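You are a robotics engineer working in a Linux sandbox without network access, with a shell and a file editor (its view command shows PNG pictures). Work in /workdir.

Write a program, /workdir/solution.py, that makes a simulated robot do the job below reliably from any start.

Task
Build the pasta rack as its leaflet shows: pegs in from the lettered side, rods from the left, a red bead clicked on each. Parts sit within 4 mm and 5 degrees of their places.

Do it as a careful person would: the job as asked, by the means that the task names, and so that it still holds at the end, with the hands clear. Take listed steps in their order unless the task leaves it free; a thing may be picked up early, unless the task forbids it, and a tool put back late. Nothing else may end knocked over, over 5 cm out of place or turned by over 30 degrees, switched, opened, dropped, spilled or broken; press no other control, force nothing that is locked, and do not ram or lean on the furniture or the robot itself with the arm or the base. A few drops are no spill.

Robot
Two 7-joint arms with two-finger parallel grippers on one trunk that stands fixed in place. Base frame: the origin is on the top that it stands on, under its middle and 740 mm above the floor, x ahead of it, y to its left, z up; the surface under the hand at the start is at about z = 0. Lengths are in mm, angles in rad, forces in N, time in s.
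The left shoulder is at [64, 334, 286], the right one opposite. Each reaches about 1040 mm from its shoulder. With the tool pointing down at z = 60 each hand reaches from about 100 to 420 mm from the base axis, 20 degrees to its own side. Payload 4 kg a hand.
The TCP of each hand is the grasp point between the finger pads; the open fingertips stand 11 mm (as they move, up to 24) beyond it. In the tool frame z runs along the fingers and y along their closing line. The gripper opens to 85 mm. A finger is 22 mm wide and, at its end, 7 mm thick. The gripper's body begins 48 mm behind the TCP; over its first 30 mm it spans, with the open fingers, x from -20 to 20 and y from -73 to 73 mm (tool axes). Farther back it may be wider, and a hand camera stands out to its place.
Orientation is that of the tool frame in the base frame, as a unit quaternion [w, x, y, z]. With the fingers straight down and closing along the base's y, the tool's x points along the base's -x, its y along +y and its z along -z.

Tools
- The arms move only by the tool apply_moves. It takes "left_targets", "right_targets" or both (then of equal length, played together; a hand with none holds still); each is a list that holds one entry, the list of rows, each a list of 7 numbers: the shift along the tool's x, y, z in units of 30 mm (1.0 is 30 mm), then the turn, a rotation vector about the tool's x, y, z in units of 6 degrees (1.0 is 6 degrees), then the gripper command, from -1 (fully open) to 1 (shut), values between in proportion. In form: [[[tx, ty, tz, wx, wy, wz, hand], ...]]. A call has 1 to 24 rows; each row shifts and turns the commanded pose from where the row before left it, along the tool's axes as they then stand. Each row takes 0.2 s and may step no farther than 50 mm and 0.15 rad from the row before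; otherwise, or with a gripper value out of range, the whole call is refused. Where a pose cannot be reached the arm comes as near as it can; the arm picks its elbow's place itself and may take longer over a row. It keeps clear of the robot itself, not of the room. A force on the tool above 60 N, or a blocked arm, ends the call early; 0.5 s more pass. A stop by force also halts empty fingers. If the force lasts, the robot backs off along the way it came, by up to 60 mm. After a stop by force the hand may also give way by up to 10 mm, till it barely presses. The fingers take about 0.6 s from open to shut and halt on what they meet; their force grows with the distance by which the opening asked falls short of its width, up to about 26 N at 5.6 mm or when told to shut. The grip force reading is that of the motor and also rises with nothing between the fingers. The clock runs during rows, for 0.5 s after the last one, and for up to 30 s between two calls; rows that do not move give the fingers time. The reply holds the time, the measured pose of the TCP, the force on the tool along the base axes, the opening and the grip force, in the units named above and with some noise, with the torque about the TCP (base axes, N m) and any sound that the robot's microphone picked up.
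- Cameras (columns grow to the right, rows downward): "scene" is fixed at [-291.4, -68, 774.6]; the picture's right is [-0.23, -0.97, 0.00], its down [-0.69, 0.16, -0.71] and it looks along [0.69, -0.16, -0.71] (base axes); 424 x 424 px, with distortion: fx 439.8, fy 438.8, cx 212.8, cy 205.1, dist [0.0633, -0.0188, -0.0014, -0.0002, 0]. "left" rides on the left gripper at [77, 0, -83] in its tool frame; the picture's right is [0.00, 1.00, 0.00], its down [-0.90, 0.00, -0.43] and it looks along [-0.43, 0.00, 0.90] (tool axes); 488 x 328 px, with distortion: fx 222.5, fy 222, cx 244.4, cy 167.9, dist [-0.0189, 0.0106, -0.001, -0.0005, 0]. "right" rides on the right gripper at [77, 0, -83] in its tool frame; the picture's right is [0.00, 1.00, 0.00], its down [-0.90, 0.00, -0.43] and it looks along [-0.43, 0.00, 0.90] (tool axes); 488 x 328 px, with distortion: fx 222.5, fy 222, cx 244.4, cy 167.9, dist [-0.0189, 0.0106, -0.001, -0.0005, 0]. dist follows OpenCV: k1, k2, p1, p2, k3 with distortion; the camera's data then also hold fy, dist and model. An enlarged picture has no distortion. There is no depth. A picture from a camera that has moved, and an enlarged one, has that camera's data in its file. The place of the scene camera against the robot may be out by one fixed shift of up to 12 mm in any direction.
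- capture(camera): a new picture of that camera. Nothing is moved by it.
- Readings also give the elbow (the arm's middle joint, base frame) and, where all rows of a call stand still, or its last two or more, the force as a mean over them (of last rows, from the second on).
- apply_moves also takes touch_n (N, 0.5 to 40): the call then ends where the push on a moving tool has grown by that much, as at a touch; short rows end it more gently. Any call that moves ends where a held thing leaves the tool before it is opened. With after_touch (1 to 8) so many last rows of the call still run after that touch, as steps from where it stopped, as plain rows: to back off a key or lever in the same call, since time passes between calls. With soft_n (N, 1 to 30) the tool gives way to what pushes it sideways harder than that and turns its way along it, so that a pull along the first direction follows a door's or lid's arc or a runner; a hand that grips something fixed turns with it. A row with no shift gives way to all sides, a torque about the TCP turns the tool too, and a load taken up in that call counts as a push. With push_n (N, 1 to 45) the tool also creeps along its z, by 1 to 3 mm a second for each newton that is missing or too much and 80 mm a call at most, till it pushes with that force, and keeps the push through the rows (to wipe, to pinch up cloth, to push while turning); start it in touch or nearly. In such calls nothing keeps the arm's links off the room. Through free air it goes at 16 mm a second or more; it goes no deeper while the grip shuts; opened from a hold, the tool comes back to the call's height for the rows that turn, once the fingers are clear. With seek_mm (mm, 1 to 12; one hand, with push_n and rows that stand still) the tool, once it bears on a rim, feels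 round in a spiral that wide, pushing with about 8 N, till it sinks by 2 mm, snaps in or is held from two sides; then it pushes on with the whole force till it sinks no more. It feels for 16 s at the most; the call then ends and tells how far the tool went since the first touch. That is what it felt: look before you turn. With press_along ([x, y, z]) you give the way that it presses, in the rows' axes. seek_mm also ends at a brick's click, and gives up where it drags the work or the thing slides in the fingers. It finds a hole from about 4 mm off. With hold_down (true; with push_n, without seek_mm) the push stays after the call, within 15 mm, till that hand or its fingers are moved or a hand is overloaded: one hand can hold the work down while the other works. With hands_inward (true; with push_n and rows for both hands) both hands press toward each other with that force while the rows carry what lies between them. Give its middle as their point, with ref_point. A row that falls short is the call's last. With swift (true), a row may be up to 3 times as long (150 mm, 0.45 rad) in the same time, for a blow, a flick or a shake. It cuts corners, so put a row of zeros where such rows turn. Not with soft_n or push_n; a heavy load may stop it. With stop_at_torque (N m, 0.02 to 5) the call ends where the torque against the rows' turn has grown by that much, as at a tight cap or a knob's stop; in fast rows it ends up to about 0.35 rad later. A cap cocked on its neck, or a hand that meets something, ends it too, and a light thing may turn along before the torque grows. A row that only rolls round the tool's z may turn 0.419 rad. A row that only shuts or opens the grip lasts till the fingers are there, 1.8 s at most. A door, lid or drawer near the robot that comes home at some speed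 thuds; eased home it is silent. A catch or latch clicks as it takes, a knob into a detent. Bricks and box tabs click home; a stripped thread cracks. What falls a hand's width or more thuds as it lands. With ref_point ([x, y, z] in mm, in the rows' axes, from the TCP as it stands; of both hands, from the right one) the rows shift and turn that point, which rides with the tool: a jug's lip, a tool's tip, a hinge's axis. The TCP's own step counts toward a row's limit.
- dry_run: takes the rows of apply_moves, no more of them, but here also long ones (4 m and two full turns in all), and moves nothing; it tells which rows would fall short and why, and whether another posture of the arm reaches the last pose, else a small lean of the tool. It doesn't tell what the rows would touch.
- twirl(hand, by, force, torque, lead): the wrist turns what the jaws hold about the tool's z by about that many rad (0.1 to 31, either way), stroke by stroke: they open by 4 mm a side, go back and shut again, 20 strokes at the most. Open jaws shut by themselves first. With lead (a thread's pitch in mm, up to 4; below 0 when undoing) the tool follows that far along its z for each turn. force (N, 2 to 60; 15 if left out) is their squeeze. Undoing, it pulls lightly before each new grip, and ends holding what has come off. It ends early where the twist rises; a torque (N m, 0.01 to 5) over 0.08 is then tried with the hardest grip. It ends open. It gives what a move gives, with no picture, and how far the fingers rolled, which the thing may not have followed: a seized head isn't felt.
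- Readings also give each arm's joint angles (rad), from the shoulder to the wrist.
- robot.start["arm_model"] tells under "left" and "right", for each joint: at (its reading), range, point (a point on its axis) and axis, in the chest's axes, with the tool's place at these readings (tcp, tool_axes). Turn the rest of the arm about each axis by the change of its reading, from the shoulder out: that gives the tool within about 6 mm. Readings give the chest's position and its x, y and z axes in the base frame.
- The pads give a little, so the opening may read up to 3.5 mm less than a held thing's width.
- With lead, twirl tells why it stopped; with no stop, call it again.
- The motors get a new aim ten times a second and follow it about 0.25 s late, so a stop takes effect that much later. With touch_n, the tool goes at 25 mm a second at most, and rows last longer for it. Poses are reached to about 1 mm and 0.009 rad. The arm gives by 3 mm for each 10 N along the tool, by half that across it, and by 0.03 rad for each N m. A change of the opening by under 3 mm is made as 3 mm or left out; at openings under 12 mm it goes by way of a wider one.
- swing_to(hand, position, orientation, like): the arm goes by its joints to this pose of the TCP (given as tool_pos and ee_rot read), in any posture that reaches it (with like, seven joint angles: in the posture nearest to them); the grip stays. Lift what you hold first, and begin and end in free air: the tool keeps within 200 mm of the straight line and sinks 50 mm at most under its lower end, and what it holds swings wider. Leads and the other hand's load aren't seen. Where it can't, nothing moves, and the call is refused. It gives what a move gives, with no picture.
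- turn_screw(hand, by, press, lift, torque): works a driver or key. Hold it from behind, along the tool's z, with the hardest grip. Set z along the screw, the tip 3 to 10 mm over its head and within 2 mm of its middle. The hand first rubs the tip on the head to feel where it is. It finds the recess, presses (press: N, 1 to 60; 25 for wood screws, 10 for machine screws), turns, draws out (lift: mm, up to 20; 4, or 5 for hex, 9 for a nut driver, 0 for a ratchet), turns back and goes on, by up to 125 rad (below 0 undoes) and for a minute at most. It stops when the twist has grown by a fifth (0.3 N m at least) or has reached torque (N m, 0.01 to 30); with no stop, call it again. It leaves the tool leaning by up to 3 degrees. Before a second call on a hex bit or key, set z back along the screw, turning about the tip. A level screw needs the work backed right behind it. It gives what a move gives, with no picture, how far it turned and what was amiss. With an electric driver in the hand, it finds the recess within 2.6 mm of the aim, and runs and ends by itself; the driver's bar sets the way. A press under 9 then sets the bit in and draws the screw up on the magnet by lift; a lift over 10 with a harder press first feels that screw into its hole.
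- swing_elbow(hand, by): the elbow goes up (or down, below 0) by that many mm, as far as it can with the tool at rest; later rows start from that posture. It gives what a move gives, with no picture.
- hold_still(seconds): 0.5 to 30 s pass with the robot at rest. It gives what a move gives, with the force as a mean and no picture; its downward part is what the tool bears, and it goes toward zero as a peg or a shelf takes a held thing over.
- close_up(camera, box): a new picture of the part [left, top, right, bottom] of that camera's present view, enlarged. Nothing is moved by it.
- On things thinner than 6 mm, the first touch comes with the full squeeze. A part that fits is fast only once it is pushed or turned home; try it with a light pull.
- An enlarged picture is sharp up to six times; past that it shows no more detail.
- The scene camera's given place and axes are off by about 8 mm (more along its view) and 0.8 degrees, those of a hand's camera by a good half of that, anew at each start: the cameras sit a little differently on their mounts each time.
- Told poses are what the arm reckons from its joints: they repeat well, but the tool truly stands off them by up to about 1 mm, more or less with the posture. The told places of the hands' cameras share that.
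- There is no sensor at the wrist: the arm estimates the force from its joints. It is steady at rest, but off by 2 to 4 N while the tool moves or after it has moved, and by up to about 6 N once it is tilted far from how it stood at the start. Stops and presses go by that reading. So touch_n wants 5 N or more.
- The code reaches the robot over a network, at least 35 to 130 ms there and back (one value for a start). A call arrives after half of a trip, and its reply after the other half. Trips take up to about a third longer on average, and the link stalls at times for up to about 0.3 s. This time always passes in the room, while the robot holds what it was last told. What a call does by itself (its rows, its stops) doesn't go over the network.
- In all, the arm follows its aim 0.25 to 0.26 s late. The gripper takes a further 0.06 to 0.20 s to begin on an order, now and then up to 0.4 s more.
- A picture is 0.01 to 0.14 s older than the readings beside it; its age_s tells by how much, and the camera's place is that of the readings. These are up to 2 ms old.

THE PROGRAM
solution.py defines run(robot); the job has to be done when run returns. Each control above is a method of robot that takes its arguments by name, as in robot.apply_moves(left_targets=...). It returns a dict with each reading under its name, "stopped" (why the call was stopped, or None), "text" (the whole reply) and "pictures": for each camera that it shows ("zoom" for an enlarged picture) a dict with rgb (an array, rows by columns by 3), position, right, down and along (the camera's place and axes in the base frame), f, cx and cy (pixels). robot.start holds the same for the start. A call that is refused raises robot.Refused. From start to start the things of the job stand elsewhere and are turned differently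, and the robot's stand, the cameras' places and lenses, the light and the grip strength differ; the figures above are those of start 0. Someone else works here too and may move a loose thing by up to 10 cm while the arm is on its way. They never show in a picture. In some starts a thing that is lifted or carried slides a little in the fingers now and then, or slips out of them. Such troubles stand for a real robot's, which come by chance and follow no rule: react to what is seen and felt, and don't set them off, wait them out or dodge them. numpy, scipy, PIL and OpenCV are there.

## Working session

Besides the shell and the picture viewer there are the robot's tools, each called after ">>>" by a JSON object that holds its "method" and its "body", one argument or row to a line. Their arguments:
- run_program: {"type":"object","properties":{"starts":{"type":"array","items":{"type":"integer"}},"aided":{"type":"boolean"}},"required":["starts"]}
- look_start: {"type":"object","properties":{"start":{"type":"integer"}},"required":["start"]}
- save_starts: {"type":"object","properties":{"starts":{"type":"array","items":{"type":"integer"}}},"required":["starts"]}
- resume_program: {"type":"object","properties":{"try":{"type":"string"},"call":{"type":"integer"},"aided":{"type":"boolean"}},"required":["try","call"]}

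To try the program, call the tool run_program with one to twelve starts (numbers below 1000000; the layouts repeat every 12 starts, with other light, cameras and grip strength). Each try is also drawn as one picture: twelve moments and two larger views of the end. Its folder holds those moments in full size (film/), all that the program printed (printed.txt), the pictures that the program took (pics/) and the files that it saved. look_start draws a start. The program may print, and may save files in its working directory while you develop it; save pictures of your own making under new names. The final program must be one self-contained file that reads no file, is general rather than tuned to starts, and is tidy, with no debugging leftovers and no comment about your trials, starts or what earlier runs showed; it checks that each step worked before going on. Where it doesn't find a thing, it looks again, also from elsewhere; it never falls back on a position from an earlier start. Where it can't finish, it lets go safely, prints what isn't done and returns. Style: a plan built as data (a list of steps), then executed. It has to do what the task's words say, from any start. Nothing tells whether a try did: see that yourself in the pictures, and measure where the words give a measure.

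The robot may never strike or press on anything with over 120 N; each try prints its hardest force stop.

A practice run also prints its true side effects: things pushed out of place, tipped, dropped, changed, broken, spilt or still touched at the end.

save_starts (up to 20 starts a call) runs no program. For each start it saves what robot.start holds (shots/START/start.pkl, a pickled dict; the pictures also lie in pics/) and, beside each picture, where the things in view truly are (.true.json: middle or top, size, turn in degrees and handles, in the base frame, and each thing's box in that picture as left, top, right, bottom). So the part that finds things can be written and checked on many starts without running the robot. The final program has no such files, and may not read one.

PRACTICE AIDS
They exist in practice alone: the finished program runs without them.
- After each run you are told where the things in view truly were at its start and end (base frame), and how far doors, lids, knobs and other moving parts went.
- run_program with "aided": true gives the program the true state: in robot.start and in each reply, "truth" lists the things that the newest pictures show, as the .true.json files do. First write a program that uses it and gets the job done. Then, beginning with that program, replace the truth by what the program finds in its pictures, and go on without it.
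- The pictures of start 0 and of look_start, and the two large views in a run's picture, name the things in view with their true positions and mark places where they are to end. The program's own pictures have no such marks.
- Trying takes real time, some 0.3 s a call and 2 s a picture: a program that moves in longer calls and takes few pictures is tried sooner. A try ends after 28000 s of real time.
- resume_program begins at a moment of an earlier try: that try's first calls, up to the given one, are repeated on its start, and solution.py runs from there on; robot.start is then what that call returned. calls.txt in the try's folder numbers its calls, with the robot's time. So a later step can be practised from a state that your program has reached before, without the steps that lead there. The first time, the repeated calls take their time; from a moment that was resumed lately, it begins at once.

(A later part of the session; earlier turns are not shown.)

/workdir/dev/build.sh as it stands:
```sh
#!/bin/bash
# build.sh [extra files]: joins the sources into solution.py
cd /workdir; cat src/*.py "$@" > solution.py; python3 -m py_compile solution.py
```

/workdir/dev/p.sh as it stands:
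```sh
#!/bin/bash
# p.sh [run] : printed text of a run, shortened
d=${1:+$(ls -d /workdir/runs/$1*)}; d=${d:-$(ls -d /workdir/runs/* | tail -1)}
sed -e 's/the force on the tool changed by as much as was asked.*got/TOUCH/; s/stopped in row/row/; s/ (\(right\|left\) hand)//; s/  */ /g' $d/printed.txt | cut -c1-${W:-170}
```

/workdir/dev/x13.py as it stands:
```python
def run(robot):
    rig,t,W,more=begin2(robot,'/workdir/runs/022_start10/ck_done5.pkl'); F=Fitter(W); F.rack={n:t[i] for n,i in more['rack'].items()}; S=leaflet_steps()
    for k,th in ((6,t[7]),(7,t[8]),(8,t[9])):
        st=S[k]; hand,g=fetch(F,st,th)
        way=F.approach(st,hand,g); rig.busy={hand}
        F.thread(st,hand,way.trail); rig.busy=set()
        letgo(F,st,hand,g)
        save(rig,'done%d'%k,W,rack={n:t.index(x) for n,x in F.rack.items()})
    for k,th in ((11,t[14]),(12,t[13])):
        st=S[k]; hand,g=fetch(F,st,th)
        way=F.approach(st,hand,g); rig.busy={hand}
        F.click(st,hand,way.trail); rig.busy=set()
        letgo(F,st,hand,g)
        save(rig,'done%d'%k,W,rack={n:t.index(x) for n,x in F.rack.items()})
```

```bash
cd /workdir && cat src/f_plan.py src/h_work.py
```

```text
# ------------------------------------------------------------------ the plan

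Step = namedtuple("Step", "name kind seat way depth mates")


def leaflet_steps():
    """The steps in the leaflet's order.

    Each gives a part's seat in the foot's frame, its way in (in its own frame), how far that goes,
    and the parts that it goes onto.
    """
    sides, bars = (("left", -SOCKET_X), ("right", SOCKET_X)), ("left cross bar", "right cross bar")
    bar_z = SOCKET_FLOOR + POST_LENGTH - BAR_SINK
    rod_z, face = bar_z + BAR_HOLE_Z, SOCKET_X + BAR_SIDE
    steps = [Step(side + " post", "post", shift(x, 0, SOCKET_FLOOR), -Z, SOCKET_TOP - SOCKET_FLOOR, ("foot",)) for side, x in sides]
    steps += [Step(side + " peg", "peg", facing((x, -SOCKET_SIDE, PEG_Z), Y, Z), Z, PEG_SHANK, ("foot",)) for side, x in sides]
    steps += [Step(side + " cross bar", "bar", shift(x, 0, bar_z), -Z, BAR_SINK, (side + " post",)) for side, x in sides]
    steps += [Step("rod %d" % n, "rod", facing((-face, y, rod_z), X, Z), Z, ROD_SHAFT, bars) for n, y in enumerate(BAR_HOLES, 1)]
    steps += [Step("bead %d" % n, "bead", facing((ROD_SHAFT - face - BEAD_SINK, y, rod_z), X, Z), -Z, BEAD_SINK, ("rod %d" % n,))
              for n, y in enumerate(BAR_HOLES, 1)]
    return steps


# ------------------------------------------------------------------ grasps

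Grasp = namedtuple("Grasp", "G width tilt cost")
Grip = namedtuple("Grip", "closing width depth points")

GRIPS = {"foot": [Grip(X, 42, 16, [(x, 0, 39) for x in (-SOCKET_X, SOCKET_X)])],
         "post": [Grip(closing, width, 12, [(0, 0, z) for z in (100, 75, 130, 165, 45, 195)]) for closing, width in ((Y, 30), (X, 18))],
         "bar": [Grip(X, 28, 14, [(0, y, 30) for y in (-30, 30, -45, 45, 0)]), Grip(Z, 43, 12, [(0, y, 21.5) for y in (-45, 45)])],
         "peg": [Grip(Y, 16, 6, [(0, 0, -14)])],
         "rod": [Grip(Y, 20, 13, [(0, 0, -8)]), Grip(Y, 10, 7, [(0, 0, z) for z in (115, 60, 170)])],
         "bead": [Grip(Y, 22, 9, [(0, 0, 12)])]}
SYMMETRY = {"foot": 1, "post": 2, "bar": 2, "peg": 18, "rod": 18, "bead": 18}
RESTING = {"foot": pose(), "post": facing((0, 0, 9), X, Z), "bar": pose(), "bead": pose(),
           "peg": facing((0, 0, 8), X, Z), "rod": facing((0, 0, 10), X, Z)}
TILTS = (0, 15, -15, 27, -27, 38, -38, 48, -48, 58, -58)
BEST_TILT = {"post": 45, "peg": 30, "bar": 0, "rod": 30, "bead": 0}
GAPE, HEAD_ROOM = 12.0, 1.5
STANDOFF = {"post": 12.0, "peg": 8.0, "bar": 12.0, "rod": 12.0, "bead": 30.0}
LANDMARKS = {"post": [(0, 0, -10), (0, 0, 10)], "bar": [(0, -105, BAR_HEIGHT), (0, 105, BAR_HEIGHT)], "bead": [(0, 0, -28)],
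             "peg": [(0, 0, PEG_SHANK + 8), (0, 0, PEG_SHANK - 10)], "rod": [(0, 0, ROD_SHAFT + 10)]}


def alike(kind, T):
    """The poses in which a part is just as it is in T."""
    return [T @ turn(Z, 360 * k / SYMMETRY[kind]) for k in range(SYMMETRY[kind])]


def leaning(point, down, toward, tilt, camera, depth, width):
    """The tool's pose with its fingers leaning from down to toward and pinching the point.

    Their lowest corner lies depth beyond the point; camera tells on which side that is.
    """
    sine, cosine, sign = np.sin(np.radians(abs(tilt))), np.cos(np.radians(tilt)), np.sign(tilt) or 1
    z, x = cosine * down + sign * sine * toward, cosine * toward - sign * sine * down
    behind = depth * sine / cosine
    ahead = min(depth * cosine / max(sine, 1e-6), 22 / cosine - behind)
    corner = np.array(point, float) + depth * down - sign * (ahead - behind) / 2 * toward
    return facing(corner + sign * 11 * x - tip_reach(width) * z, z, camera * x)


def grasps(kind, T):
    """The ways to take a part that rests at T, with the tool's pose in the part's frame."""
    up = np.round(T[2, :3])
    middle = Thing(kind, pose()).middle
    found = []
    for closing, width, depth, points in GRIPS[kind]:
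        if closing @ up != 0:
            continue
        balls, boxes = hand_balls(width + GAPE), placed_boxes(SHAPES[kind], pose())
        for point, tilt, camera in itertools.product(points, TILTS, (1, -1)):
            G = leaning(point, -up, np.cross(up, closing), tilt, camera, min(depth, carry(T, point)[2] - 2), width)
            if point[2] < 0:
                G = moved(G, -max(carry(G, balls[:, :3])[balls[:, 3] < 4, 2].max() + 3.8 + HEAD_ROOM, 0) * Z)
            if min(box_gaps(box, carry(G, balls[:, :3]), balls[:, 3]).min() for box in boxes) > 1:
                found.append(Grasp(G, width, abs(tilt), np.linalg.norm((point - middle) * (1 - up ** 2)) / 100))
    return found


def tool_path(step, seat, G):
    """The tool's poses from before the entry to the seat, and back off the seated part."""
    before = seat @ pose(-step.way * (step.depth + STANDOFF[step.kind] + 20))
    return [before @ G, seat @ G, seat @ G @ shift(z=-45)]


class Planner:
    """Chooses hands, grasps and places for the rig."""

    def __init__(self, rig):
        self.rig = rig

    def in_sight(self, hand, kind, grasp):
        """Whether the hand's camera sees what it must while it fits a part held like that."""
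        shows = self.rig.would_see(hand, carry(inv(grasp.G), LANDMARKS[kind]), grasp.width)
        return shows.any() if kind == "bar" else shows.all()

    def fittings(self, step, target, rest, things, hands=HANDS):
        """Likely ways to fit a part that rests like that: (cost, hand, grasp, seat), best first."""
        found, seats = [], alike(step.kind, target)
        for hand in hands:
            spaces = {}
            for grasp in grasps(step.kind, rest):
                if (step.kind, grasp.width) == ("rod", 10) or not self.in_sight(hand, step.kind, grasp):
                    continue
                paths = np.array([tool_path(step, seat, grasp.G) for seat in seats])
                stretch = self.rig.arms[hand].stretch(paths).max(1)
                good = np.nonzero((stretch < 1) & (paths[:, 0, 2, 2] < 0.3))[0]
                if len(good):
                    if grasp.width not in spaces:
                        spaces[grasp.width] = self.rig.space(hand, grasp.width + GAPE / 2, things=things)
                    room = spaces[grasp.width].tool_clearance(paths[good].reshape(-1, 4, 4)).reshape(-1, 3).min(1)
                    cost = stretch[good] + np.maximum(8 - room, 0) / 8 + abs(grasp.tilt - BEST_TILT[step.kind]) / 25
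                    cost += grasp.cost / 2 + (1 + paths[good, 0, 2, 2]) / 2
                    found += [(c, hand, grasp, seats[k]) for c, k, r in zip(cost, good, room) if r > 0.5]
        return sorted(found, key=lambda entry: entry[0])

    def fit_way(self, step, hand, grasp, seat, things, rack, partner=NO_BALLS):
        load = (Thing(step.kind, seat), inv(grasp.G))
        path = tool_path(step, seat, grasp.G)
        way = self.rig.way(hand, path[:2], self.rig.space(hand, grasp.width, load, things, rack, partner))
        bare = self.rig.space(hand, grasp.width + GAPE / 2, things=things, partner=partner)
        return way and self.rig.way(hand, path[1:], bare, way.trail[-1:]) and way

    def pick_way(self, hand, thing, T, grasp, things):
        """The way down to a thing that lies at T and up again with it."""
        at = T @ grasp.G
        space = self.rig.space(hand, grasp.width + GAPE, things=[t for t in things if t is not thing], partner=self.rig.fixed(hand))
        if self.rig.arms[hand].stretch(at) < 1 and space.tool_clearance([at])[0] > 0:
            for back in (-at[:3, 2] * 55 + 25 * Z, 70 * Z):
                way = self.rig.way(hand, [moved(at, back), at, moved(at, 70 * Z)], space)
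                if way:
                    return way
        return None

    def lies(self, thing):
        return [T for T in alike(thing.kind, thing.T) if T[2, :3] @ thing.T[2, :3] > 0.999]

    def direct(self, step, target, thing, rack, hands=HANDS):
        """The best way to take the thing from where it lies straight to its seat, or None."""
        things, found, picks = [t for t in self.rig.things if t is not thing], [], {}
        options = [(cost + self.rig.arms[hand].stretch(T @ grasp.G), hand, grasp, seat, k, T)
                   for cost, hand, grasp, seat in self.fittings(step, target, thing.T, things, hands)
                   for k, T in enumerate(self.lies(thing))]
        failed = set()
        for cost, hand, grasp, seat, k, T in sorted(options, key=lambda option: option[0]):
            if (hand, id(grasp), id(seat)) in failed:
                continue
            if (hand, id(grasp), k) not in picks:
                picks[hand, id(grasp), k] = self.pick_way(hand, thing, T, grasp, things)
            pick = picks[hand, id(grasp), k]
            way = pick and self.fit_way(step, hand, grasp, seat, things, rack, self.rig.fixed(hand))
            if way:
                spun = inv(target) @ seat
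                found.append((cost + (pick.cost + way.cost) / 2, pick, T @ inv(spun), grasp._replace(G=spun @ grasp.G)))
            elif pick:
                failed.add((hand, id(grasp), id(seat)))
            if len(found) == 4:
                break
        return min(found, key=lambda entry: entry[0], default=None)

    def pressing(self, hand, end, things, avoid=NO_BALLS):
        """The way for shut fingertips to press on a round end, along the z of its pose; or None."""
        rig = self.rig
        space = rig.space(hand, 0, things=things, partner=np.vstack([rig.fixed(hand), avoid]))
        leans = [(lean, roll) for lean in (0, 25, -25, 40, -40, 55, -55) for roll in range(0, 360, 20)]
        poses = np.array([end @ turn(Z, roll) @ shift(z=-3.8) @ turn(Y, lean) @ shift(7.5 * np.sign(lean), 0, 3.5 - tip_reach(0))
                          for lean, roll in leans])
        stretch = np.maximum(*(rig.arms[hand].stretch(pose(-way * end[:3, 2]) @ poses) for way in (0, 40)))
        costs, ways = stretch + np.abs(leans)[:, 0] / 80 + (1 + poses[:, 2, 2]) / 2, []
        for k in np.argsort(costs):
            back = moved(poses[k], -35 * end[:3, 2])
            if stretch[k] < 1 and rig.would_see(hand, carry(inv(back) @ end, [(0, 0, 0), (0, 0, 15)]), 0).all():
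                way = rig.way(hand, [back, moved(poses[k], -3 * end[:3, 2])], space)
                ways += [way._replace(poses=[back, poses[k]], cost=way.cost + 2 * costs[k])] if way else []
            if len(ways) == 4:
                break
        return min(ways, key=lambda way: way.cost, default=None)

    def picks(self, thing, count=6):
        """For each hand, some of the plainest ways to pick a thing up: (cost, way, pose, grasp)."""
        found = []
        for hand in HANDS:
            if hand in self.rig.busy:
                continue
            options = [(self.rig.arms[hand].stretch(T @ grasp.G) + grasp.tilt / 40 + grasp.cost, T, grasp)
                       for grasp in grasps(thing.kind, thing.T) for T in self.lies(thing)[::3]]
            ways = ((cost, self.pick_way(hand, thing, T, grasp, self.rig.things), T, grasp)
                    for cost, T, grasp in sorted(options, key=lambda option: option[0]))
            found += itertools.islice(((cost + way.cost / 2, way, T, grasp) for cost, way, T, grasp in ways if way), count)
        return sorted(found, key=lambda entry: entry[0])

    def gaps(self, thing, poses, things):
        """How far the thing, at each pose, would be from the things, the robot's stands and the table's edges."""
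        balls = filling_balls((thing, pose()))
        centres, radii = balls[:, :3] @ poses[:, :3, :3].transpose(0, 2, 1) + poses[:, None, :3, 3], balls[:, 3]
        gaps = [box_gaps(box, centres, radii) for t in things if t is not thing for box in placed_boxes(t.shape, t.T)]
        gaps += [np.linalg.norm(centres[..., :2] - ball[:2], axis=-1) - ball[3] - radii - 15
                 for ball in (TRUNK[0], TRUNK[2], *(arm.column[0] for arm in self.rig.arms.values()))]
        gaps += [offset - centres @ normal - radii - 25 for normal, offset in self.rig.walls + self.rig.edges]
        return np.min(gaps, axis=0).min(1)

    def put_way(self, hand, thing, T, grasp):
        at, others = T @ grasp.G, [t for t in self.rig.things if t is not thing]
        partner = self.rig.fixed(hand)
        way = self.rig.way(hand, [moved(at, 70 * Z), at], self.rig.space(hand, grasp.width + GAPE, things=others, partner=partner))
        laden = self.rig.space(hand, grasp.width, (thing, inv(grasp.G)), others, partner=partner)
        return way if way and laden.clearance(way.trail[:1])[0] > 0 else None

    def spots(self, thing, T, keep_clear):
        """Free places on the table for a thing that rests as it does at T, and a cost for each."""
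        rest = moved(T, -Thing(thing.kind, T).middle * (1, 1, 0))
        rest[2, 3] -= carry(rest, corners(thing.shape))[:, 2].min()
        poses = np.array([on_table(x, y, yaw) @ rest for x in range(60, 760, 45) for y in range(-720, 721, 45)
                          for yaw in range(0, 360, 30)])
        gaps = self.gaps(thing, poses, self.rig.things + keep_clear)
        return poses[gaps > 25], np.maximum(70 - gaps[gaps > 25], 0) / 45

    def detour(self, thing, keep_clear, finals=None, suits=lambda T: True, picks=None):
        """A way to set the thing down where it suits: (pick, its pose, grasp, new pose), or None.

        finals lists the (hand, grasp) by which it should be easy to take from there.
        """
        options = []
        for cost, pick, T, grasp in self.picks(thing) if picks is None else picks:
            poses, costs = self.spots(thing, T, keep_clear)
            stretch = self.rig.arms[pick.hand].stretch(poses @ grasp.G)
            onward = np.min([self.rig.arms[hand].stretch(poses @ final.G) for hand, final in finals], 0) if finals else 0 * stretch
            costs = cost + costs + 2 * stretch + 2 * onward + np.linalg.norm(poses[:, :3, 3] - T[:3, 3], axis=1) / 500
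            costs += 0.3 * (1 - (poses[:, :3, :3] * T[:3, :3]).sum((1, 2)) / 3) + self.rig.random.random(len(poses)) * 0.3
            good = np.nonzero((stretch < 1) & (onward < 1))[0]
            options += [(costs[k], pick, T, grasp, poses[k]) for k in good[np.argsort(costs[good])[:25]]]
        for cost, pick, T, grasp, spot in sorted(options, key=lambda option: option[0])[:80]:
            if self.put_way(pick.hand, thing, spot, grasp) and suits(spot):
                return pick, T, grasp, spot
        return None

    def staging(self, step, target, thing, rack, keep_clear, hands=HANDS):
        """A detour after which the thing can go straight to its seat."""
        others = [t for t in self.rig.things if t is not thing]
        finals = {(hand, id(grasp)): (hand, grasp) for _, hand, grasp, _ in self.fittings(step, target, thing.T, others, hands)[::-1]}

        def suits(T):
            was, thing.T = thing.T, T
            found = self.direct(step, target, thing, rack, hands)
            thing.T = was
            return found

        return self.detour(thing, keep_clear, list(finals.values()), suits) if finals else None


def site(foot):
    """The room on the table that the work on the rack needs."""
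    shape = Shape().bulk((0, 0, 30), (310, 140, 60))
    for x in (-SOCKET_X, SOCKET_X):
        shape.bulk((x, -95, 30), (70, 90, 60))
    return Thing("site", foot, shape)


# ------------------------------------------------------------------ handling the parts

ON_TABLE = (4, 4, 0.3, 0.2, 0.2, 3)
IN_HAND, SLID, SWUNG = (1.2, 0.5, 1.2, 0.5, 1, 0.5), (12, 0.5, 12, 0.5, 1, 0.5), (2, 0.5, 2, 0.5, 10, 0.5)
RING = [(0, 0)] + [tuple(radius * circle(1)[k, :2]) for radius, every in ((7, 4), (15, 2)) for k in range(0, 20, every)]


class Worker:
    """Takes, measures, sets down and fits parts."""

    def __init__(self, rig):
        self.rig, self.planner = rig, Planner(rig)
        self.pinch = {}

    def screens(self, view, thing):
        """What may stand between a camera and a thing."""
        held = {entry[0]: (hand, entry[1]) for hand, entry in self.rig.load.items() if entry}
        screens = []
        for t in self.rig.things:
            T = self.rig.sighted(held[t][0]) @ held[t][1] if t in held else t.T
            if t is not thing and np.linalg.norm(T[:3, 3] - thing.T[:3, 3]) < 450 and t.kind in SHAPES:
                screens.append((t.shape, lambda T=T: view.of(T), 1.5 if t in held else -0.3))
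        return screens

    def measure(self, view, thing, leeway=ON_TABLE, pivot=None):
        """Refines where a thing is from a picture, and tells whether it was seen there."""
        pivot, screens = pose(thing.middle) if pivot is None else pivot, self.screens(view, thing)
        wide = np.maximum(leeway, (15, 15, 0, 0, 0, 5))
        guesses = [(0, Loose(thing.T, leeway, pivot))] + [(0.08, Loose(thing.T, wide, pivot, (x, y, 0, 0, 0, 0))) for x, y in RING]
        loose, result = best_fit(lambda loose: [Sight(view, thing.shape, lambda: view.of(loose.T), screens)], guesses, 0.8)
        note("measure", thing.kind, Sight(view, thing.shape, lambda: view.of(loose.T), screens), loose, result)
        if result.good:
            thing.T = loose.T
        return result.good

    def measure_held(self, hand, close_view=None):
        """Refines how the hand holds its load, which may have slid or swung between the pads."""
        rig, pinch = self.rig, self.pinch[hand]
        thing, H = rig.load[hand]
        thing.T = rig.sighted(hand) @ H
        views = [close_view] if close_view else []

        def sights(loose):
            return [Sight(view, thing.shape, lambda view=view: view.of_held(loose.T), self.screens(view, thing)) for view in views]

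        if views:
            loose, result = best_fit(sights, [(0, Loose(H, IN_HAND, pinch))])
        if not views or result.weakest < 0.7 or loose.strain > 1:
            views.append(rig.look(hand, carry(thing.T, corners(thing.shape))))
            guesses = [(0, Loose(H, IN_HAND, pinch))] + [(0.04, Loose(H, SLID, pinch, (x, 0, z, 0, 0, 0))) for x, z in RING]
            guesses += [(0.04, Loose(H, SWUNG, pinch, (0, 0, 0, 0, angle, 0))) for angle in (-3, 3, -7, 7, -12, 12)]
            loose, result = best_fit(sights, guesses, 0.94)
        note("held", thing.kind, sights(loose)[-1], loose, result)
        if not result.good:
            raise Trouble("the %s can't be made out in the fingers" % thing.kind)
        rig.load[hand] = thing, loose.T

    def take(self, thing, way, T, grasp):
        rig, hand = self.rig, way.hand
        thing.T = T
        rig.grip(hand, grasp.width + GAPE)
        rig.travel(way)
        rig.call("hold_still", seconds=0.5)
        view = rig.look(hand, carry(thing.T, corners(thing.shape)))
        if not self.measure(view, thing):
            raise Trouble("the %s is not where it was" % thing.kind)
        at = rig.trimmed(hand, thing.T @ grasp.G)
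        back = unit(way.poses[0][:3, 3] - way.poses[1][:3, 3])
        rig.slide(hand, moved(at, 45 * back), step=20)
        if rig.slide(hand, at, step=5, touch_n=12):
            rig.slide(hand, moved(at, 60 * back))
            raise Trouble("the fingers met something on their way to the %s" % thing.kind)
        held = inv(rig.sighted(hand)) @ thing.T
        held[1, 3] = inv(grasp.G)[1, 3]
        rig.grip(hand, 0)
        note("grip", rig, hand)
        rig.load[hand], self.pinch[hand] = (thing, held), shift(z=tip_reach(grasp.width) - 9)
        rig.slide(hand, moved(at, 12 * Z), step=6)
        rig.slide(hand, moved(at, 70 * Z), step=15)
        note("lifted", rig, hand)
        self.measure_held(hand)

    def release(self, hand, opening, back):
        rig = self.rig
        thing, H = rig.load[hand]
        thing.T = rig.sighted(hand) @ H
        rig.grip(hand, opening)
        rig.load[hand] = None
        rig.slide(hand, moved(rig.aim[hand], back), step=12)

    def put(self, hand, spot, grasp):
        rig = self.rig
        thing, H = rig.load[hand]
        way = self.planner.put_way(hand, thing, spot, grasp._replace(G=inv(H)))
        if not way:
            raise Trouble("no way to set the %s down" % thing.kind)
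        rig.travel(way)
        rig.slide(hand, moved(way.poses[1], 10 * Z), step=15)
        rig.slide(hand, moved(way.poses[1], -0.5 * Z), step=2.5, touch_n=8)
        note("put", rig, hand)
        self.release(hand, grasp.width + GAPE, 70 * Z)
        thing.T = spot
        self.measure(rig.look(hand, carry(thing.T, corners(thing.shape))), thing)
```

```bash
cd /workdir && cat src/j_fit.py; dev/build.sh dev/proto.py dev/notes.py dev/x8.py dev/x13.py
```

```text
# ------------------------------------------------------------------ fitting the parts

NUDGES = ((0, 0), (0, 0), (1.3, 0), (-1.3, 0), (0, 1.3), (0, -1.3))
FOOT_STAYS = (2, 2, 0.2, 0.1, 0.1, 1)
BAR_SWAYS = (2.5, 2.5, 1, 0.7, 0.7, 1.2)
ROD_STRAYS = (3, 3, 3, 0.5, 1.2, 0.5)


class Fitter:
    """Brings a held part into its seat on the rack."""

    def __init__(self, worker):
        self.worker, self.rig, self.planner = worker, worker.rig, worker.planner
        self.rack = {}

    def seat(self, step):
        """Where a part belongs, going by where its mates were last seen."""
        mates = [self.rack[name].T for name in step.mates]
        nominal = self.rack["foot"].T @ step.seat
        if step.kind == "bar":
            return mates[0] @ shift(z=POST_LENGTH - BAR_SINK)
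        if step.kind == "rod":
            left, right = (carry(T, (-BAR_SIDE, step.seat[1, 3], BAR_HOLE_Z)) for T in mates)
            return facing(left, right - left, nominal[:3, 0])
        if step.kind == "bead":
            return facing(carry(mates[0], (0, 0, ROD_SHAFT - BEAD_SINK)), mates[0][:3, 2], nominal[:3, 0])
        return nominal

    def goal(self, step, hand, short=0.0):
        """The tool's pose that holds the part so far short of its seat."""
        return self.seat(step) @ pose(-step.way * short) @ inv(self.rig.load[hand][1])

    def short(self, step, hand):
        """How far the held part is from its seat, along its way in."""
        return -(inv(self.seat(step)) @ self.rig.sighted(hand) @ self.rig.load[hand][1])[:3, 3] @ step.way

    def approach(self, step, hand, grasp):
        rig = self.rig
        grasp = grasp._replace(G=inv(rig.load[hand][1]))
        way = self.planner.fit_way(step, hand, grasp, self.seat(step), rig.things, list(self.rack.values()), rig.fixed(hand))
        if not way:
            raise Trouble("no way to the seat of the %s" % step.name)
        rig.travel(way)
        return way

    def eye_socket(self, step, hand):
        """Holds the part before its socket and measures both."""
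        rig, foot = self.rig, self.rack["foot"]
        rig.slide(hand, self.goal(step, hand, step.depth + STANDOFF[step.kind]), step=10)
        view = rig.look(hand, carry(foot.T, [(step.seat[0, 3] + x, y, z) for x in (-30, 30) for y in (-50, 35) for z in (18, 80)]))
        self.worker.measure(view, foot, FOOT_STAYS)
        self.worker.measure_held(hand, view)

    def eye_post(self, step, hand):
        """Holds the bar beside the top of its post and measures both."""
        rig, post = self.rig, self.rack[step.mates[0]]
        top = post.T @ shift(z=POST_LENGTH)
        marks = carry(top, [(x, y, z) for x in (-12, 12) for y in (-18, 18) for z in (0, -30)])
        above = self.goal(step, hand, step.depth + 15)
        beside = [moved(above, top[:3, :2] @ (x * np.sign(step.seat[0, 3]), y)) for x in (48, 62) for y in range(-90, 91, 15)]
        rig.slide(hand, max(beside, key=lambda T: rig.would_see(hand, carry(inv(T), marks), rig.opening(hand), rig.load[hand]).sum()
                            - apart(T, above)[0] / 200), step=15)
        view = rig.look(hand, marks, 20)
        self.worker.measure(view, post, (0.3, 0.3, 0.3, 0.8, 0.8, 1), post.T)
        self.worker.measure_held(hand)
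        rig.slide(hand, self.goal(step, hand, step.depth + 12), step=12)

    def before(self, step, hand, short, nudge=(0, 0)):
        """Brings the part's leading end exactly into line, so far short of its seat."""
        rig = self.rig
        lead = carry(rig.load[hand][1], max(step.way[2], 0) * step.depth * Z)
        return rig.settle(hand, moved(self.goal(step, hand, short), self.seat(step)[:3, :2] @ nudge), lead)

    def sink(self, step, hand, eye):
        """Pushes a post, peg or bar gently home, and starts afresh where it meets the rim."""
        rig = self.rig
        for nudge in NUDGES:
            eye(step, hand)
            way = self.seat(step)[:3, :3] @ step.way
            start = self.before(step, hand, step.depth + 3, nudge)
            for touch in (9, 14):
                rig.slide(hand, moved(start, way * (step.depth + 7)), step=3, touch_n=touch)
                short = self.short(step, hand)
                note("sink %.1f" % short, rig, hand)
                if short < 2:
                    return
                if short > step.depth - 4:
                    break
            rig.slide(hand, moved(start, -way * 9), step=6)
        raise Trouble("the %s does not go in" % step.name)

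    def track(self, hand):
        """Measures the foot from a hand's camera; what stands on it is taken to have moved with it."""
        foot = self.rack["foot"]
        was = foot.T
        seen = self.worker.measure(self.rig.look(hand, carry(foot.T, corners(foot.shape)), 40), foot, FOOT_STAYS)
        for part in self.rack.values():
            part.T = part.T if part is foot else foot.T @ inv(was) @ part.T
        return seen

    def hole(self, step, name):
        return self.rack[name].T @ shift(-BAR_SIDE, step.seat[1, 3], BAR_HOLE_Z)

    def eye_bar(self, hand, name, more=np.zeros((0, 3))):
        """Measures a cross bar in a picture that also shows some more points."""
        bar = self.rack[name]
        view = self.rig.look(hand, np.vstack([carry(bar.T, corners(bar.shape)), more]), 25)
        if not self.worker.measure(view, bar, BAR_SWAYS, bar.T @ shift(z=BAR_HOLE_Z)):
            raise Trouble("the %s is not where it was" % name)
        return view

    def tip_offset(self, step, hand, name):
        """Where the held rod's tip is, seen from the mouth of its hole in a bar."""
        return carry(inv(self.hole(step, name)) @ self.rig.sighted(hand) @ self.rig.load[hand][1], ROD_SHAFT * Z)

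    def eye_rod(self, step, hand, name, avoid, stay):
        """Measures the held rod against a bar, from two places of the other hand; the first may be where that is."""
        rig, helper, bar, hole = self.rig, other(hand), self.rack[name], self.hole(step, name)
        rod, H = rig.load[hand]
        rod.T = rig.sighted(hand) @ H
        marks = np.vstack([carry(rod.T, [(0, 0, ROD_SHAFT), (0, 0, ROD_SHAFT - 90)]), carry(bar.T, [(0, y, BAR_HEIGHT) for y in (-105, 105)])])

        def across(along):
            return heading((along @ hole[:3, :3])[::-1] * (-1, 1, 0))

        def steep(along):
            lean = (along @ hole[:3, :3])[0]
            return abs(lean) + 100 * (lean < -0.55)

        if not stay:
            rig.watch(helper, marks, (240, 300), avoid=avoid, dislike=lambda along: steep(along) + abs(abs(across(along)) - 25) / 40)
        first = self.eye_bar(helper, name, marks)
        was = across(hole[:3, 3] - rig.eye(helper))
        rig.watch(helper, marks, (240, 300), avoid=avoid,
                  dislike=lambda along: steep(along) + abs(abs(across(along) - was) - 50) / 30 + 100 * (abs(across(along) - was) < 25))
        second = rig.look(helper, np.vstack([carry(bar.T, corners(bar.shape)), marks]), 25)
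        second.slack, sway = Loose(pose(), (3, 3, 3, 0.3, 0.3, 0.3)), Loose(bar.T, (0.5, 0.5, 0.5, 0.5, 0.5, 0.5), hole)
        sights = [Sight(view, bar.shape, lambda view=view: view.of(sway.T), self.worker.screens(view, bar)) for view in (first, second)]
        matched = fit(sights, [sway, second.slack])
        note("two", "bar", sights[1], second.slack, matched); print("across", was, across(hole[:3, 3] - rig.eye(helper)))
        bar.T, tool = sway.T, rig.sighted(hand)

        def sights(loose):
            return [Sight(view, rod.shape, lambda view=view: view.of(tool @ loose.T), self.worker.screens(view, rod)) for view in (first, second)]

        held, result = best_fit(sights, [(0.02 * abs(pitch), Loose(H, ROD_STRAYS, self.worker.pinch[hand], (0, 0, 0, 0, pitch, 0)))
                                         for pitch in (0, -1.2, 1.2, -2.5, 2.5)], 0.8)
        note("first", "rod", sights(held)[0], held, result); note("second", "rod", sights(held)[1], held, result)
        if not (matched.good and result.good):
            raise Trouble("%s can't be made out before the %s" % (step.name, name))
        rig.load[hand] = rod, held.T

    def rod_goal(self, step, hand, short, entered, nudge=(0, 0)):
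        """The tool's pose that points the rod at its holes; once it has entered, from where it passes the left bar."""
        (left, right), H = (self.hole(step, name)[:3, 3] for name in step.mates), self.rig.load[hand][1]
        rod, aside = self.rig.sighted(hand) @ H, self.seat(step)[:3, :2] @ nudge
        left = carry(rod, carry(inv(rod), left) * Z) if entered else left + aside
        return facing(left, right + aside - left, self.seat(step)[:3, 0]) @ shift(z=-short) @ inv(H)

    def enter(self, step, hand, name, avoid):
        """Brings a rod's tip into its hole in one bar, watching that the bar is not pushed along instead."""
        rig, helper, entered = self.rig, other(hand), name == step.mates[1]
        face, gap = (step.depth - 2 * SOCKET_X, 13) if entered else (step.depth, 22)
        stay = False
        for nudge in NUDGES:
            rig.slide(hand, rig.trimmed(hand, self.rod_goal(step, hand, face + gap, entered)), step=5, touch_n=12)
            for look in range(4):
                self.eye_rod(step, hand, name, avoid, stay)
                stay, off = True, np.linalg.norm(self.tip_offset(step, hand, name)[1:])
                print("off", self.tip_offset(step, hand, name))
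                if off < (1.3 if entered else 4):
                    break
                rig.settle(hand, self.rod_goal(step, hand, face + gap, entered), carry(rig.load[hand][1], ROD_SHAFT * Z))
            self.eye_bar(helper, name)
            start = rig.settle(hand, self.rod_goal(step, hand, face + 5, entered, 1.5 * np.array(nudge)), carry(rig.load[hand][1], ROD_SHAFT * Z))
            print("off", self.tip_offset(step, hand, name))
            way = self.seat(step)[:3, 2]
            rig.slide(hand, moved(start, 13 * way), step=3, touch_n=9)
            note("entered", rig, hand)
            self.eye_bar(helper, name)
            print("in", self.tip_offset(step, hand, name))
            if self.tip_offset(step, hand, name)[0] > 4.5:
                return
            rig.slide(hand, moved(start, (5 - gap) * way), step=4)
            self.eye_bar(helper, name)
        raise Trouble("%s does not go into the %s" % (step.name, name))

    def thread(self, step, hand, trail):
        """Feeds a rod through the left bar and then the right one, while the other hand's camera watches."""
        rig, avoid = self.rig, self.rig.body(hand, trail[::2])
        for name, stops in zip(step.mates, ((200, 120), (-0.5,))):
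            self.enter(step, hand, name, avoid)
            for short in stops:
                was = self.rack[name].T
                rig.slide(hand, rig.trimmed(hand, self.rod_goal(step, hand, short, True)), step=5, touch_n=10)
                note("fed", rig, hand)
                self.eye_bar(other(hand), name)
                if apart(was, self.rack[name].T)[0] > 6:
                    raise Trouble("%s drags the rack along" % step.name)

    def eye_rod_end(self, step, hand, name):
        """Measures a cross bar and the rod that stands out of it."""
        view, rod = self.eye_bar(hand, name), self.rack[step.mates[0]]
        left, right = (self.hole(step, side + " cross bar")[:3, 3] for side in HANDS)
        rod.T = facing(left, right - left, rod.T[:3, 0])
        return view

    def click(self, step, hand, trail):
        """Sets a bead on its rod's tip and presses it home against the other hand's fingertips."""
        rig, helper, rod = self.rig, other(hand), self.rack[step.mates[0]]
        rig.grip(helper, 0)
        way = self.planner.pressing(helper, rod.T @ shift(z=-ROD_HEAD), rig.things, rig.body(hand, trail[::2]))
        if not way:
            raise Trouble("no way to hold %s against its bead" % step.mates[0])
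        G = inv(rod.T) @ way.poses[1]
        rig.travel(way)
        rig.call("hold_still", seconds=0.5)
        self.eye_rod_end(step, helper, "left cross bar")
        rig.slide(helper, rig.trimmed(helper, rod.T @ shift(z=-10) @ G), step=10)
        rig.slide(helper, rig.trimmed(helper, rod.T @ shift(z=0.5) @ G), step=3, touch_n=8)
        note("backed", rig, helper)
        rig.slide(hand, self.goal(step, hand, step.depth + STANDOFF["bead"]), step=10)
        for nudge in NUDGES:
            view = self.eye_rod_end(step, hand, "right cross bar")
            self.worker.measure_held(hand, view)
            start, along = self.before(step, hand, step.depth + 4, nudge), rod.T[:3, 2]
            rig.slide(hand, moved(start, -along * (step.depth + 6)), step=2, touch_n=6)
            note("set %.1f" % self.short(step, hand), rig, hand); note("other", rig, helper)
            if self.short(step, hand) < step.depth - 2:
                break
            rig.slide(hand, moved(start, along * 26), step=6)
        for k in range(14):
            rig.play({h: rig.rows(h, [moved(rig.aim[h], along * sign)], 5, 2) for h, sign in ((hand, -1), (helper, 1))})
            note("press %.1f" % self.short(step, hand), rig, hand); note("other", rig, helper)
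            if "click" in rig.reading["text"] or rig.force(hand) @ along > 40:
                break
        rig.look(hand)
        rig.play({h: rig.rows(h, [moved(rig.aim[h], -along * sign * max(abs(rig.force(h) @ along) * 0.2, 0.5))], 5, 2) for h, sign in ((hand, -1), (helper, 1))})
        note("eased %.1f" % self.short(step, hand), rig, hand)
        rig.slide(helper, moved(rig.aim[helper], -35 * along), step=12)
```

>>> {"method": "resume_program", "body": {
  "try": "022_start10",
  "call": 110
}}

```text
start 10: the program crashed; ended at 313 s after 102 calls; force stops 0; side effects: pr rod1 is still touched; picture: runs/025_start10/film.png
truly, at the start (base frame, mm): rack foot middle [283.0, 58.0, 27.0], turned -94.0 degrees; rack post middle [521.0, -237.0, 9.0], turned 92.0 degrees; cross bar middle [393.0, -183.0, 22.0], turned 2.0 degrees; locking peg middle [249.0, -380.0, 8.0], turned -95.0 degrees; rack post middle [460.0, -289.0, 9.0], turned 92.0 degrees; cross bar middle [334.0, -255.0, 22.0], turned -6.0 degrees; locking peg middle [324.0, -465.0, 8.0], turned -72.0 degrees; drying rod middle [257.0, 393.0, 19.0], turned 0.0 degrees; drying rod middle [303.0, 392.0, 19.0], turned 0.0 degrees; drying rod middle [349.0, 392.0, 19.0], turned 0.0 degrees; drying rod middle [395.0, 392.0, 19.0], turned 0.0 degrees; drying rod middle [441.0, 392.0, 19.0], turned 0.0 degrees; end bead middle [257.0, -128.0, 11.0], turned -57.0 degrees; end bead middle [88.0, -181.0, 11.0], turned -26.0 degrees; end bead middle [146.0, -208.0, 11.0], turned -114.0 degrees; end bead middle [142.0, -350.0, 11.0], turned -123.0 degrees
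truly, at the end (base frame, mm): rack foot middle [283.0, 58.0, 27.0], turned -94.0 degrees; rack post middle [290.0, 173.0, 135.0], turned 86.0 degrees; cross bar middle [275.0, -57.0, 254.0], turned -93.0 degrees; locking peg middle [249.0, -380.0, 8.0], turned -95.0 degrees; rack post middle [275.0, -57.0, 135.0], turned -94.0 degrees; cross bar middle [288.0, 174.0, 254.0], turned -94.0 degrees; locking peg middle [324.0, -465.0, 8.0], turned -72.0 degrees; drying rod middle [194.0, 72.0, 261.0], turned -6.0 degrees; drying rod middle [240.0, 115.0, 261.0], turned 176.0 degrees; drying rod middle [348.0, 392.0, 19.0], turned 0.0 degrees; drying rod middle [394.0, 392.0, 19.0], turned 0.0 degrees; drying rod middle [440.0, 392.0, 19.0], turned 0.0 degrees; end bead middle [257.0, -128.0, 11.0], turned -57.0 degrees; end bead middle [88.0, -181.0, 11.0], turned -26.0 degrees; end bead middle [146.0, -208.0, 11.0], turned -114.0 degrees; end bead middle [142.0, -350.0, 11.0], turned -123.0 degrees
9 0.12] 
#197 fed t=287.8 pos [258.1 328.9 275.7] F [-1.   0.5  1.6] M [0.2, 0.06, 0.22] open 20.0 44.9 | None | []
#198 measure bar sup 1.00 1.00 n 142 [ 0.05  0.08  0.05  0.05 -0.01  0.14] [0.19 0.47 0.61 0.62 0.69 0.12] 
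#202 measure bar sup 0.90 0.82 n 332 [-0.3   0.06  0.07  0.09 -0.23 -0.34] [0.2  0.43 0.65 0.42 0.35 0.15] 
#205 two bar sup 0.93 0.83 n 495 [ 0.37  0.39 -0.9   0.3  -0.1  -0.04] [1.33 1.1  1.03 0.25 0.27 0.15] 
across -36.506419623795644 3.612263599321119
#205 first rod sup 0.91 0.80 n 130 [ 0.23  0.6  -0.35  0.09 -0.33  0.18] [1.03 0.93 1.79 0.46 0.5  0.31] 
#205 second rod sup 0.91 0.80 n 130 [ 0.23  0.6  -0.35  0.09 -0.33  0.18] [1.03 0.93 1.79 0.46 0.5  0.31] 
off [-11.94  -0.38   0.42]
#206 measure bar sup 1.00 0.99 n 169 [ 0.88 -0.08 -0.42 -0.03 -0.88 -0.17] [0.15 0.42 0.69 0.58 0.34 0.11] 
off [-4.88  0.13  1.01]
#211 entered t=304.7 pos [253.6 243.3 274.6] F [-0.6  5.2  1.9] M [-0.12, 0.13, 0.17] open 20.0 44.5 | None | []
#212 measure bar sup 0.99 0.88 n 150 [ 7.82  0.04 -0.59  0.01 -2.01  0.79] [0.16 0.5  0.76 0.61 0.36 0.11] WIDE
in [-2.1   0.97 -0.38]
#214 measure bar sup 0.99 0.98 n 145 [-7.73  0.02  0.4   0.18  0.02 -0.41] [0.19 0.45 0.7  0.6  0.7  0.13] WIDE
#216 measure bar sup 0.99 0.98 n 144 [0.04 0.04 0.2  0.1  0.02 0.04] [0.19 0.47 0.72 0.61 0.7  0.14] 
#219 two bar sup 0.93 0.14 n 333 [-3.69  1.82 -5.84 -0.21  0.01  0.23] [1.28 1.15 1.62 0.22 0.26 0.23] 
across 3.273649422566054 -47.22890756537923
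#219 first rod sup 0.88 0.75 n 142 [-2.11 -1.5  -2.2   0.07 -0.39  0.15] [0.89 1.02 1.67 0.46 0.45 0.31] 
#219 second rod sup 0.88 0.75 n 142 [-2.11 -1.5  -2.2   0.07 -0.39  0.15] [0.89 1.02 1.67 0.46 0.45 0.31] 
Traceback (most recent call last):
  File "solution.py", line 1842, in run
    F.thread(st,hand,way.trail); rig.busy=set()
    ~~~~~~~~^^^^^^^^^^^^^^^^^^^
  File "solution.py", line 1636, in thread
    self.enter(step, hand, name, avoid)
    ~~~~~~~~~~^^^^^^^^^^^^^^^^^^^^^^^^^
  File "solution.py", line 1612, in enter
    self.eye_rod(step, hand, name, avoid, stay)
    ~~~~~~~~~~~~^^^^^^^^^^^^^^^^^^^^^^^^^^^^^^^
  File "solution.py", line 1594, in eye_rod
    raise Trouble("%s can't be made out before the %s" % (step.name, name))
<run_path>.Trouble: rod 2 can't be made out before the right cross bar
```

```bash
cd /workdir && W=200 dev/p.sh 025 | head -120; ls runs/025*/ | head -80
```

```text
direct rod 1 left 27 [ 12.42 -4.52 -20.85] [-0.84 0.3 0.45] [-0.43 0.16 -0.89]
#123 measure rod sup 0.99 0.93 n 194 [-0.21 1.74 -0.06 0.04 -0. -0.49] [0.14 0.64 0.29 0.17 0.2 0.08] 
#126 grip t=190.6 pos [256.9 540.7 31.9] F [ 0.1 -0.5 -0.9] M [0.2, 0.19, 0.07] open 20.0 44.8 | None | []
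#128 lifted t=193.3 pos [257.6 540.9 102.6] F [-0.9 0.9 1.5] M [0.22, 0.03, 0.17] open 20.0 44.7 | None | []
#129 held rod sup 0.86 0.82 n 162 [ 0. -0.22 0.12 -0.25 -0.02 -0.49] [0.59 0.19 0.7 0.45 0.18 0.24] 
#134 measure bar sup 1.00 0.93 n 144 [ 1.42 -0.83 0.04 0.19 0.03 0.3 ] [0.2 0.37 0.78 0.49 0.69 0.14] 
#138 two bar sup 1.00 0.95 n 336 [-0.43 0.33 -0.76 0.04 -0.09 0.15] [1.13 0.93 0.78 0.22 0.23 0.22] 
across 5.43957304194836 -51.93930551483553
#138 first rod sup 0.97 0.96 n 152 [-1.11 0.13 -0.18 0.09 -0.13 0.17] [0.81 1.02 1.51 0.46 0.42 0.32] 
#138 second rod sup 0.97 0.96 n 152 [-1.11 0.13 -0.18 0.09 -0.13 0.17] [0.81 1.02 1.51 0.46 0.42 0.32] 
off [-23.05 0.89 2.3 ]
#139 measure bar sup 0.99 0.94 n 192 [ 0.02 0.16 -0.69 0.19 0.13 0.15] [0.16 0.28 0.65 0.31 0.49 0.11] 
off [-4.36 0.09 -0.34]
#144 entered t=216.3 pos [225.4 473.6 274.5] F [ 0.7 0.6 -0.3] M [0.22, 0.36, -0.05] open 20.0 45.1 | None | []
#145 measure bar sup 0.99 0.97 n 193 [-0.33 -0.09 -0.25 0.04 0.35 0.4 ] [0.16 0.3 0.72 0.3 0.35 0.11] 
in [ 8.51 -1.06 -0.17]
#146 fed t=219.7 pos [219.4 410.8 274.3] F [ 1. -1. 0.1] M [0.36, 0.2, 0.03] open 19.6 44.4 | None | []
#147 measure bar sup 0.99 0.97 n 184 [ 0.22 -2.11 -0.1 0.36 0.13 0.15] [0.16 0.33 0.74 0.31 0.35 0.12] 
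#148 fed t=223.9 pos [212.1 330.2 273.4] F [ 1.2 1.6 -0.8] M [-0.06, 0.35, 0.02] open 19.6 44.9 | None | []
#149 measure bar sup 1.00 0.96 n 192 [ 3.15 -0.66 -0.02 0.15 0.2 -0.09] [0.15 0.31 0.64 0.31 0.48 0.11] 
#153 measure bar sup 0.98 0.94 n 143 [ 0.78 -0.25 -0.18 0.24 0.01 0.24] [0.2 0.37 0.78 0.48 0.69 0.15] 
#156 two bar sup 0.99 0.94 n 304 [ 0.2 0.03 -0.05 0. 0. -0.02] [1.34 1.14 1.08 0.27 0.27 0.17] 
across -41.25881815249851 -12.469782771553568
#156 first rod sup 0.99 0.91 n 117 [-0.63 0.11 0.32 0.03 0.04 0.07] [1.13 0.95 1.98 0.46 0.55 0.31] 
#156 second rod sup 0.99 0.91 n 117 [-0.63 0.11 0.32 0.03 0.04 0.07] [1.13 0.95 1.98 0.46 0.55 0.31] 
off [-7.08 0.52 0.6 ]
#157 measure bar sup 0.99 0.99 n 142 [ 0.06 -0.19 -0.14 0.02 0. -0.03] [0.19 0.47 0.6 0.62 0.69 0.12] 
off [-0.64 -0.6 -0.42]
#162 entered t=242.3 pos [205.9 242.1 273.1] F [0.6 0.7 0.7] M [0.04, 0.09, -0.04] open 19.6 45.1 | None | []
#163 measure bar sup 0.99 0.99 n 142 [-0. -0.05 -0.06 0.04 0. 0.03] [0.19 0.47 0.6 0.62 0.69 0.12] 
in [12.14 -0.37 -0.8 ]
#164 fed t=244.5 pos [204.1 208.6 273.3] F [-0.1 0.8 -0.9] M [0.39, 0.12, 0.22] open 19.6 44.8 | None | []
#165 measure bar sup 0.99 0.99 n 143 [-0.07 -0.08 -0.01 0.05 0.01 0.55] [0.19 0.47 0.6 0.62 0.69 0.12] 
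at seat [-0.25 1.33 0.37 0.26 0.02 -0.13]
#169 measure rod sup 0.91 0.89 n 140 [ 2.18 5.62 0.15 0.12 -0.01 -0.84] [0.47 1.61 1.26 0.65 1. 0.23] WIDE
in foot [-0.6 0.41 -0.17 -0.02 -0.02 -0.12]
CHECKPOINT done6 169
direct rod 2 left 27 [ 12.42 -4.52 -20.85] [-0.84 0.3 0.45] [-0.43 0.16 -0.89]
#173 measure rod sup 0.98 0.86 n 195 [-0.47 1.14 -0.05 0.03 -0. -0.35] [0.15 0.63 0.29 0.17 0.2 0.08] 
#176 grip t=258.7 pos [302.3 539.4 32.2] F [ 0.2 -0.1 0.9] M [0.09, 0.16, -0.1] open 20.0 44.3 | None | []
#178 lifted t=261.1 pos [303. 539.8 102.2] F [-0.2 0.3 -0.1] M [-0.06, -0.02, 0.11] open 20.0 45.0 | None | []
#179 held rod sup 0.98 0.92 n 163 [ 0.34 -0.28 0.42 -0.24 -0.06 -0.45] [0.59 0.18 0.73 0.45 0.19 0.24] 
#184 measure bar sup 0.98 0.94 n 140 [-3.56 2.63 0.2 -0.27 -0.05 -0.12] [0.2 0.4 0.79 0.5 0.69 0.15] 
#187 two bar sup 0.99 0.95 n 281 [ 0.42 0.01 -0.24 0.01 0.02 -0.05] [1.35 1.14 1. 0.28 0.27 0.17] 
across -34.30871592202563 -2.833007735928429
#187 first rod sup 0.91 0.88 n 141 [-1.89 -0.48 1.43 0.03 -0.16 0.05] [1.06 0.97 1.98 0.46 0.55 0.31] 
#187 second rod sup 0.91 0.88 n 141 [-1.89 -0.48 1.43 0.03 -0.16 0.05] [1.06 0.97 1.98 0.46 0.55 0.31] 
off [-16.39 -2.84 -1.18]
#188 measure bar sup 1.00 0.99 n 142 [ 0.23 -0.3 -0.29 -0. 0. -0.07] [0.19 0.47 0.61 0.62 0.69 0.13] 
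off [-5.01 0.61 -0.28]
#193 entered t=280.1 pos [270.9 471.6 274.8] F [-1.8 0.5 0.8] M [0.17, -0.07, 0.04] open 20.0 44.7 | None | []
#194 measure bar sup 1.00 0.99 n 142 [-0.05 -0.06 -0.06 0.05 -0.01 0.01] [0.19 0.47 0.61 0.62 0.69 0.13] 
in [ 8.34 -0.8 0.09]
#195 fed t=283.6 pos [264.6 408.7 275.1] F [-1.3 -1.5 0.7] M [0.28, 0.01, 0.22] open 20.0 45.1 | None | []
#196 measure bar sup 1.00 1.00 n 142 [ 0.33 -1.32 0.11 0.1 -0. 0.06] [0.19 0.47 0.61 0.62 0.69 0.12] 
#197 fed t=287.8 pos [258.1 328.9 275.7] F [-1. 0.5 1.6] M [0.2, 0.06, 0.22] open 20.0 44.9 | None | []
#198 measure bar sup 1.00 1.00 n 142 [ 0.05 0.08 0.05 0.05 -0.01 0.14] [0.19 0.47 0.61 0.62 0.69 0.12] 
#202 measure bar sup 0.90 0.82 n 332 [-0.3 0.06 0.07 0.09 -0.23 -0.34] [0.2 0.43 0.65 0.42 0.35 0.15] 
#205 two bar sup 0.93 0.83 n 495 [ 0.37 0.39 -0.9 0.3 -0.1 -0.04] [1.33 1.1 1.03 0.25 0.27 0.15] 
across -36.506419623795644 3.612263599321119
#205 first rod sup 0.91 0.80 n 130 [ 0.23 0.6 -0.35 0.09 -0.33 0.18] [1.03 0.93 1.79 0.46 0.5 0.31] 
#205 second rod sup 0.91 0.80 n 130 [ 0.23 0.6 -0.35 0.09 -0.33 0.18] [1.03 0.93 1.79 0.46 0.5 0.31] 
off [-11.94 -0.38 0.42]
#206 measure bar sup 1.00 0.99 n 169 [ 0.88 -0.08 -0.42 -0.03 -0.88 -0.17] [0.15 0.42 0.69 0.58 0.34 0.11] 
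off [-4.88 0.13 1.01]
#211 entered t=304.7 pos [253.6 243.3 274.6] F [-0.6 5.2 1.9] M [-0.12, 0.13, 0.17] open 20.0 44.5 | None | []
#212 measure bar sup 0.99 0.88 n 150 [ 7.82 0.04 -0.59 0.01 -2.01 0.79] [0.16 0.5 0.76 0.61 0.36 0.11] WIDE
in [-2.1 0.97 -0.38]
#214 measure bar sup 0.99 0.98 n 145 [-7.73 0.02 0.4 0.18 0.02 -0.41] [0.19 0.45 0.7 0.6 0.7 0.13] WIDE
#216 measure bar sup 0.99 0.98 n 144 [0.04 0.04 0.2 0.1 0.02 0.04] [0.19 0.47 0.72 0.61 0.7 0.14] 
#219 two bar sup 0.93 0.14 n 333 [-3.69 1.82 -5.84 -0.21 0.01 0.23] [1.28 1.15 1.62 0.22 0.26 0.23] 
across 3.273649422566054 -47.22890756537923
#219 first rod sup 0.88 0.75 n 142 [-2.11 -1.5 -2.2 0.07 -0.39 0.15] [0.89 1.02 1.67 0.46 0.45 0.31] 
#219 second rod sup 0.88 0.75 n 142 [-2.11 -1.5 -2.2 0.07 -0.39 0.15] [0.89 1.02 1.67 0.46 0.45 0.31] 
Traceback (most recent call last):
 File "solution.py", line 1842, in run
 F.thread(st,hand,way.trail); rig.busy=set()
 ~~~~~~~~^^^^^^^^^^^^^^^^^^^
 File "solution.py", line 1636, in thread
 self.enter(step, hand, name, avoid)
 ~~~~~~~~~~^^^^^^^^^^^^^^^^^^^^^^^^^
 File "solution.py", line 1612, in enter
 self.eye_rod(step, hand, name, avoid, stay)
 ~~~~~~~~~~~~^^^^^^^^^^^^^^^^^^^^^^^^^^^^^^^
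 File "solution.py", line 1594, in eye_rod
 raise Trouble("%s can't be made out before the %s" % (step.name, name))
<run_path>.Trouble: rod 2 can't be made out before the right cross bar
calls.txt
ck_done6.pkl
film
film.png
ov_123_measure_rod.png
ov_129_held_rod.png
ov_134_measure_bar.png
ov_138_first_rod.png
ov_138_second_rod.png
ov_138_two_bar.png
ov_139_measure_bar.png
ov_145_measure_bar.png
ov_147_measure_bar.png
ov_149_measure_bar.png
ov_153_measure_bar.png
ov_156_first_rod.png
ov_156_second_rod.png
ov_156_two_bar.png
ov_157_measure_bar.png
ov_163_measure_bar.png
ov_165_measure_bar.png
ov_169_measure_rod.png
ov_173_measure_rod.png
ov_179_held_rod.png
ov_184_measure_bar.png
ov_187_first_rod.png
ov_187_second_rod.png
ov_187_two_bar.png
ov_188_measure_bar.png
ov_194_measure_bar.png
ov_196_measure_bar.png
ov_198_measure_bar.png
ov_202_measure_bar.png
ov_205_first_rod.png
ov_205_second_rod.png
ov_205_two_bar.png
ov_206_measure_bar.png
ov_212_measure_bar.png
ov_214_measure_bar.png
ov_216_measure_bar.png
ov_219_first_rod.png
ov_219_second_rod.png
ov_219_two_bar.png
pics
printed.txt
solution.py
```

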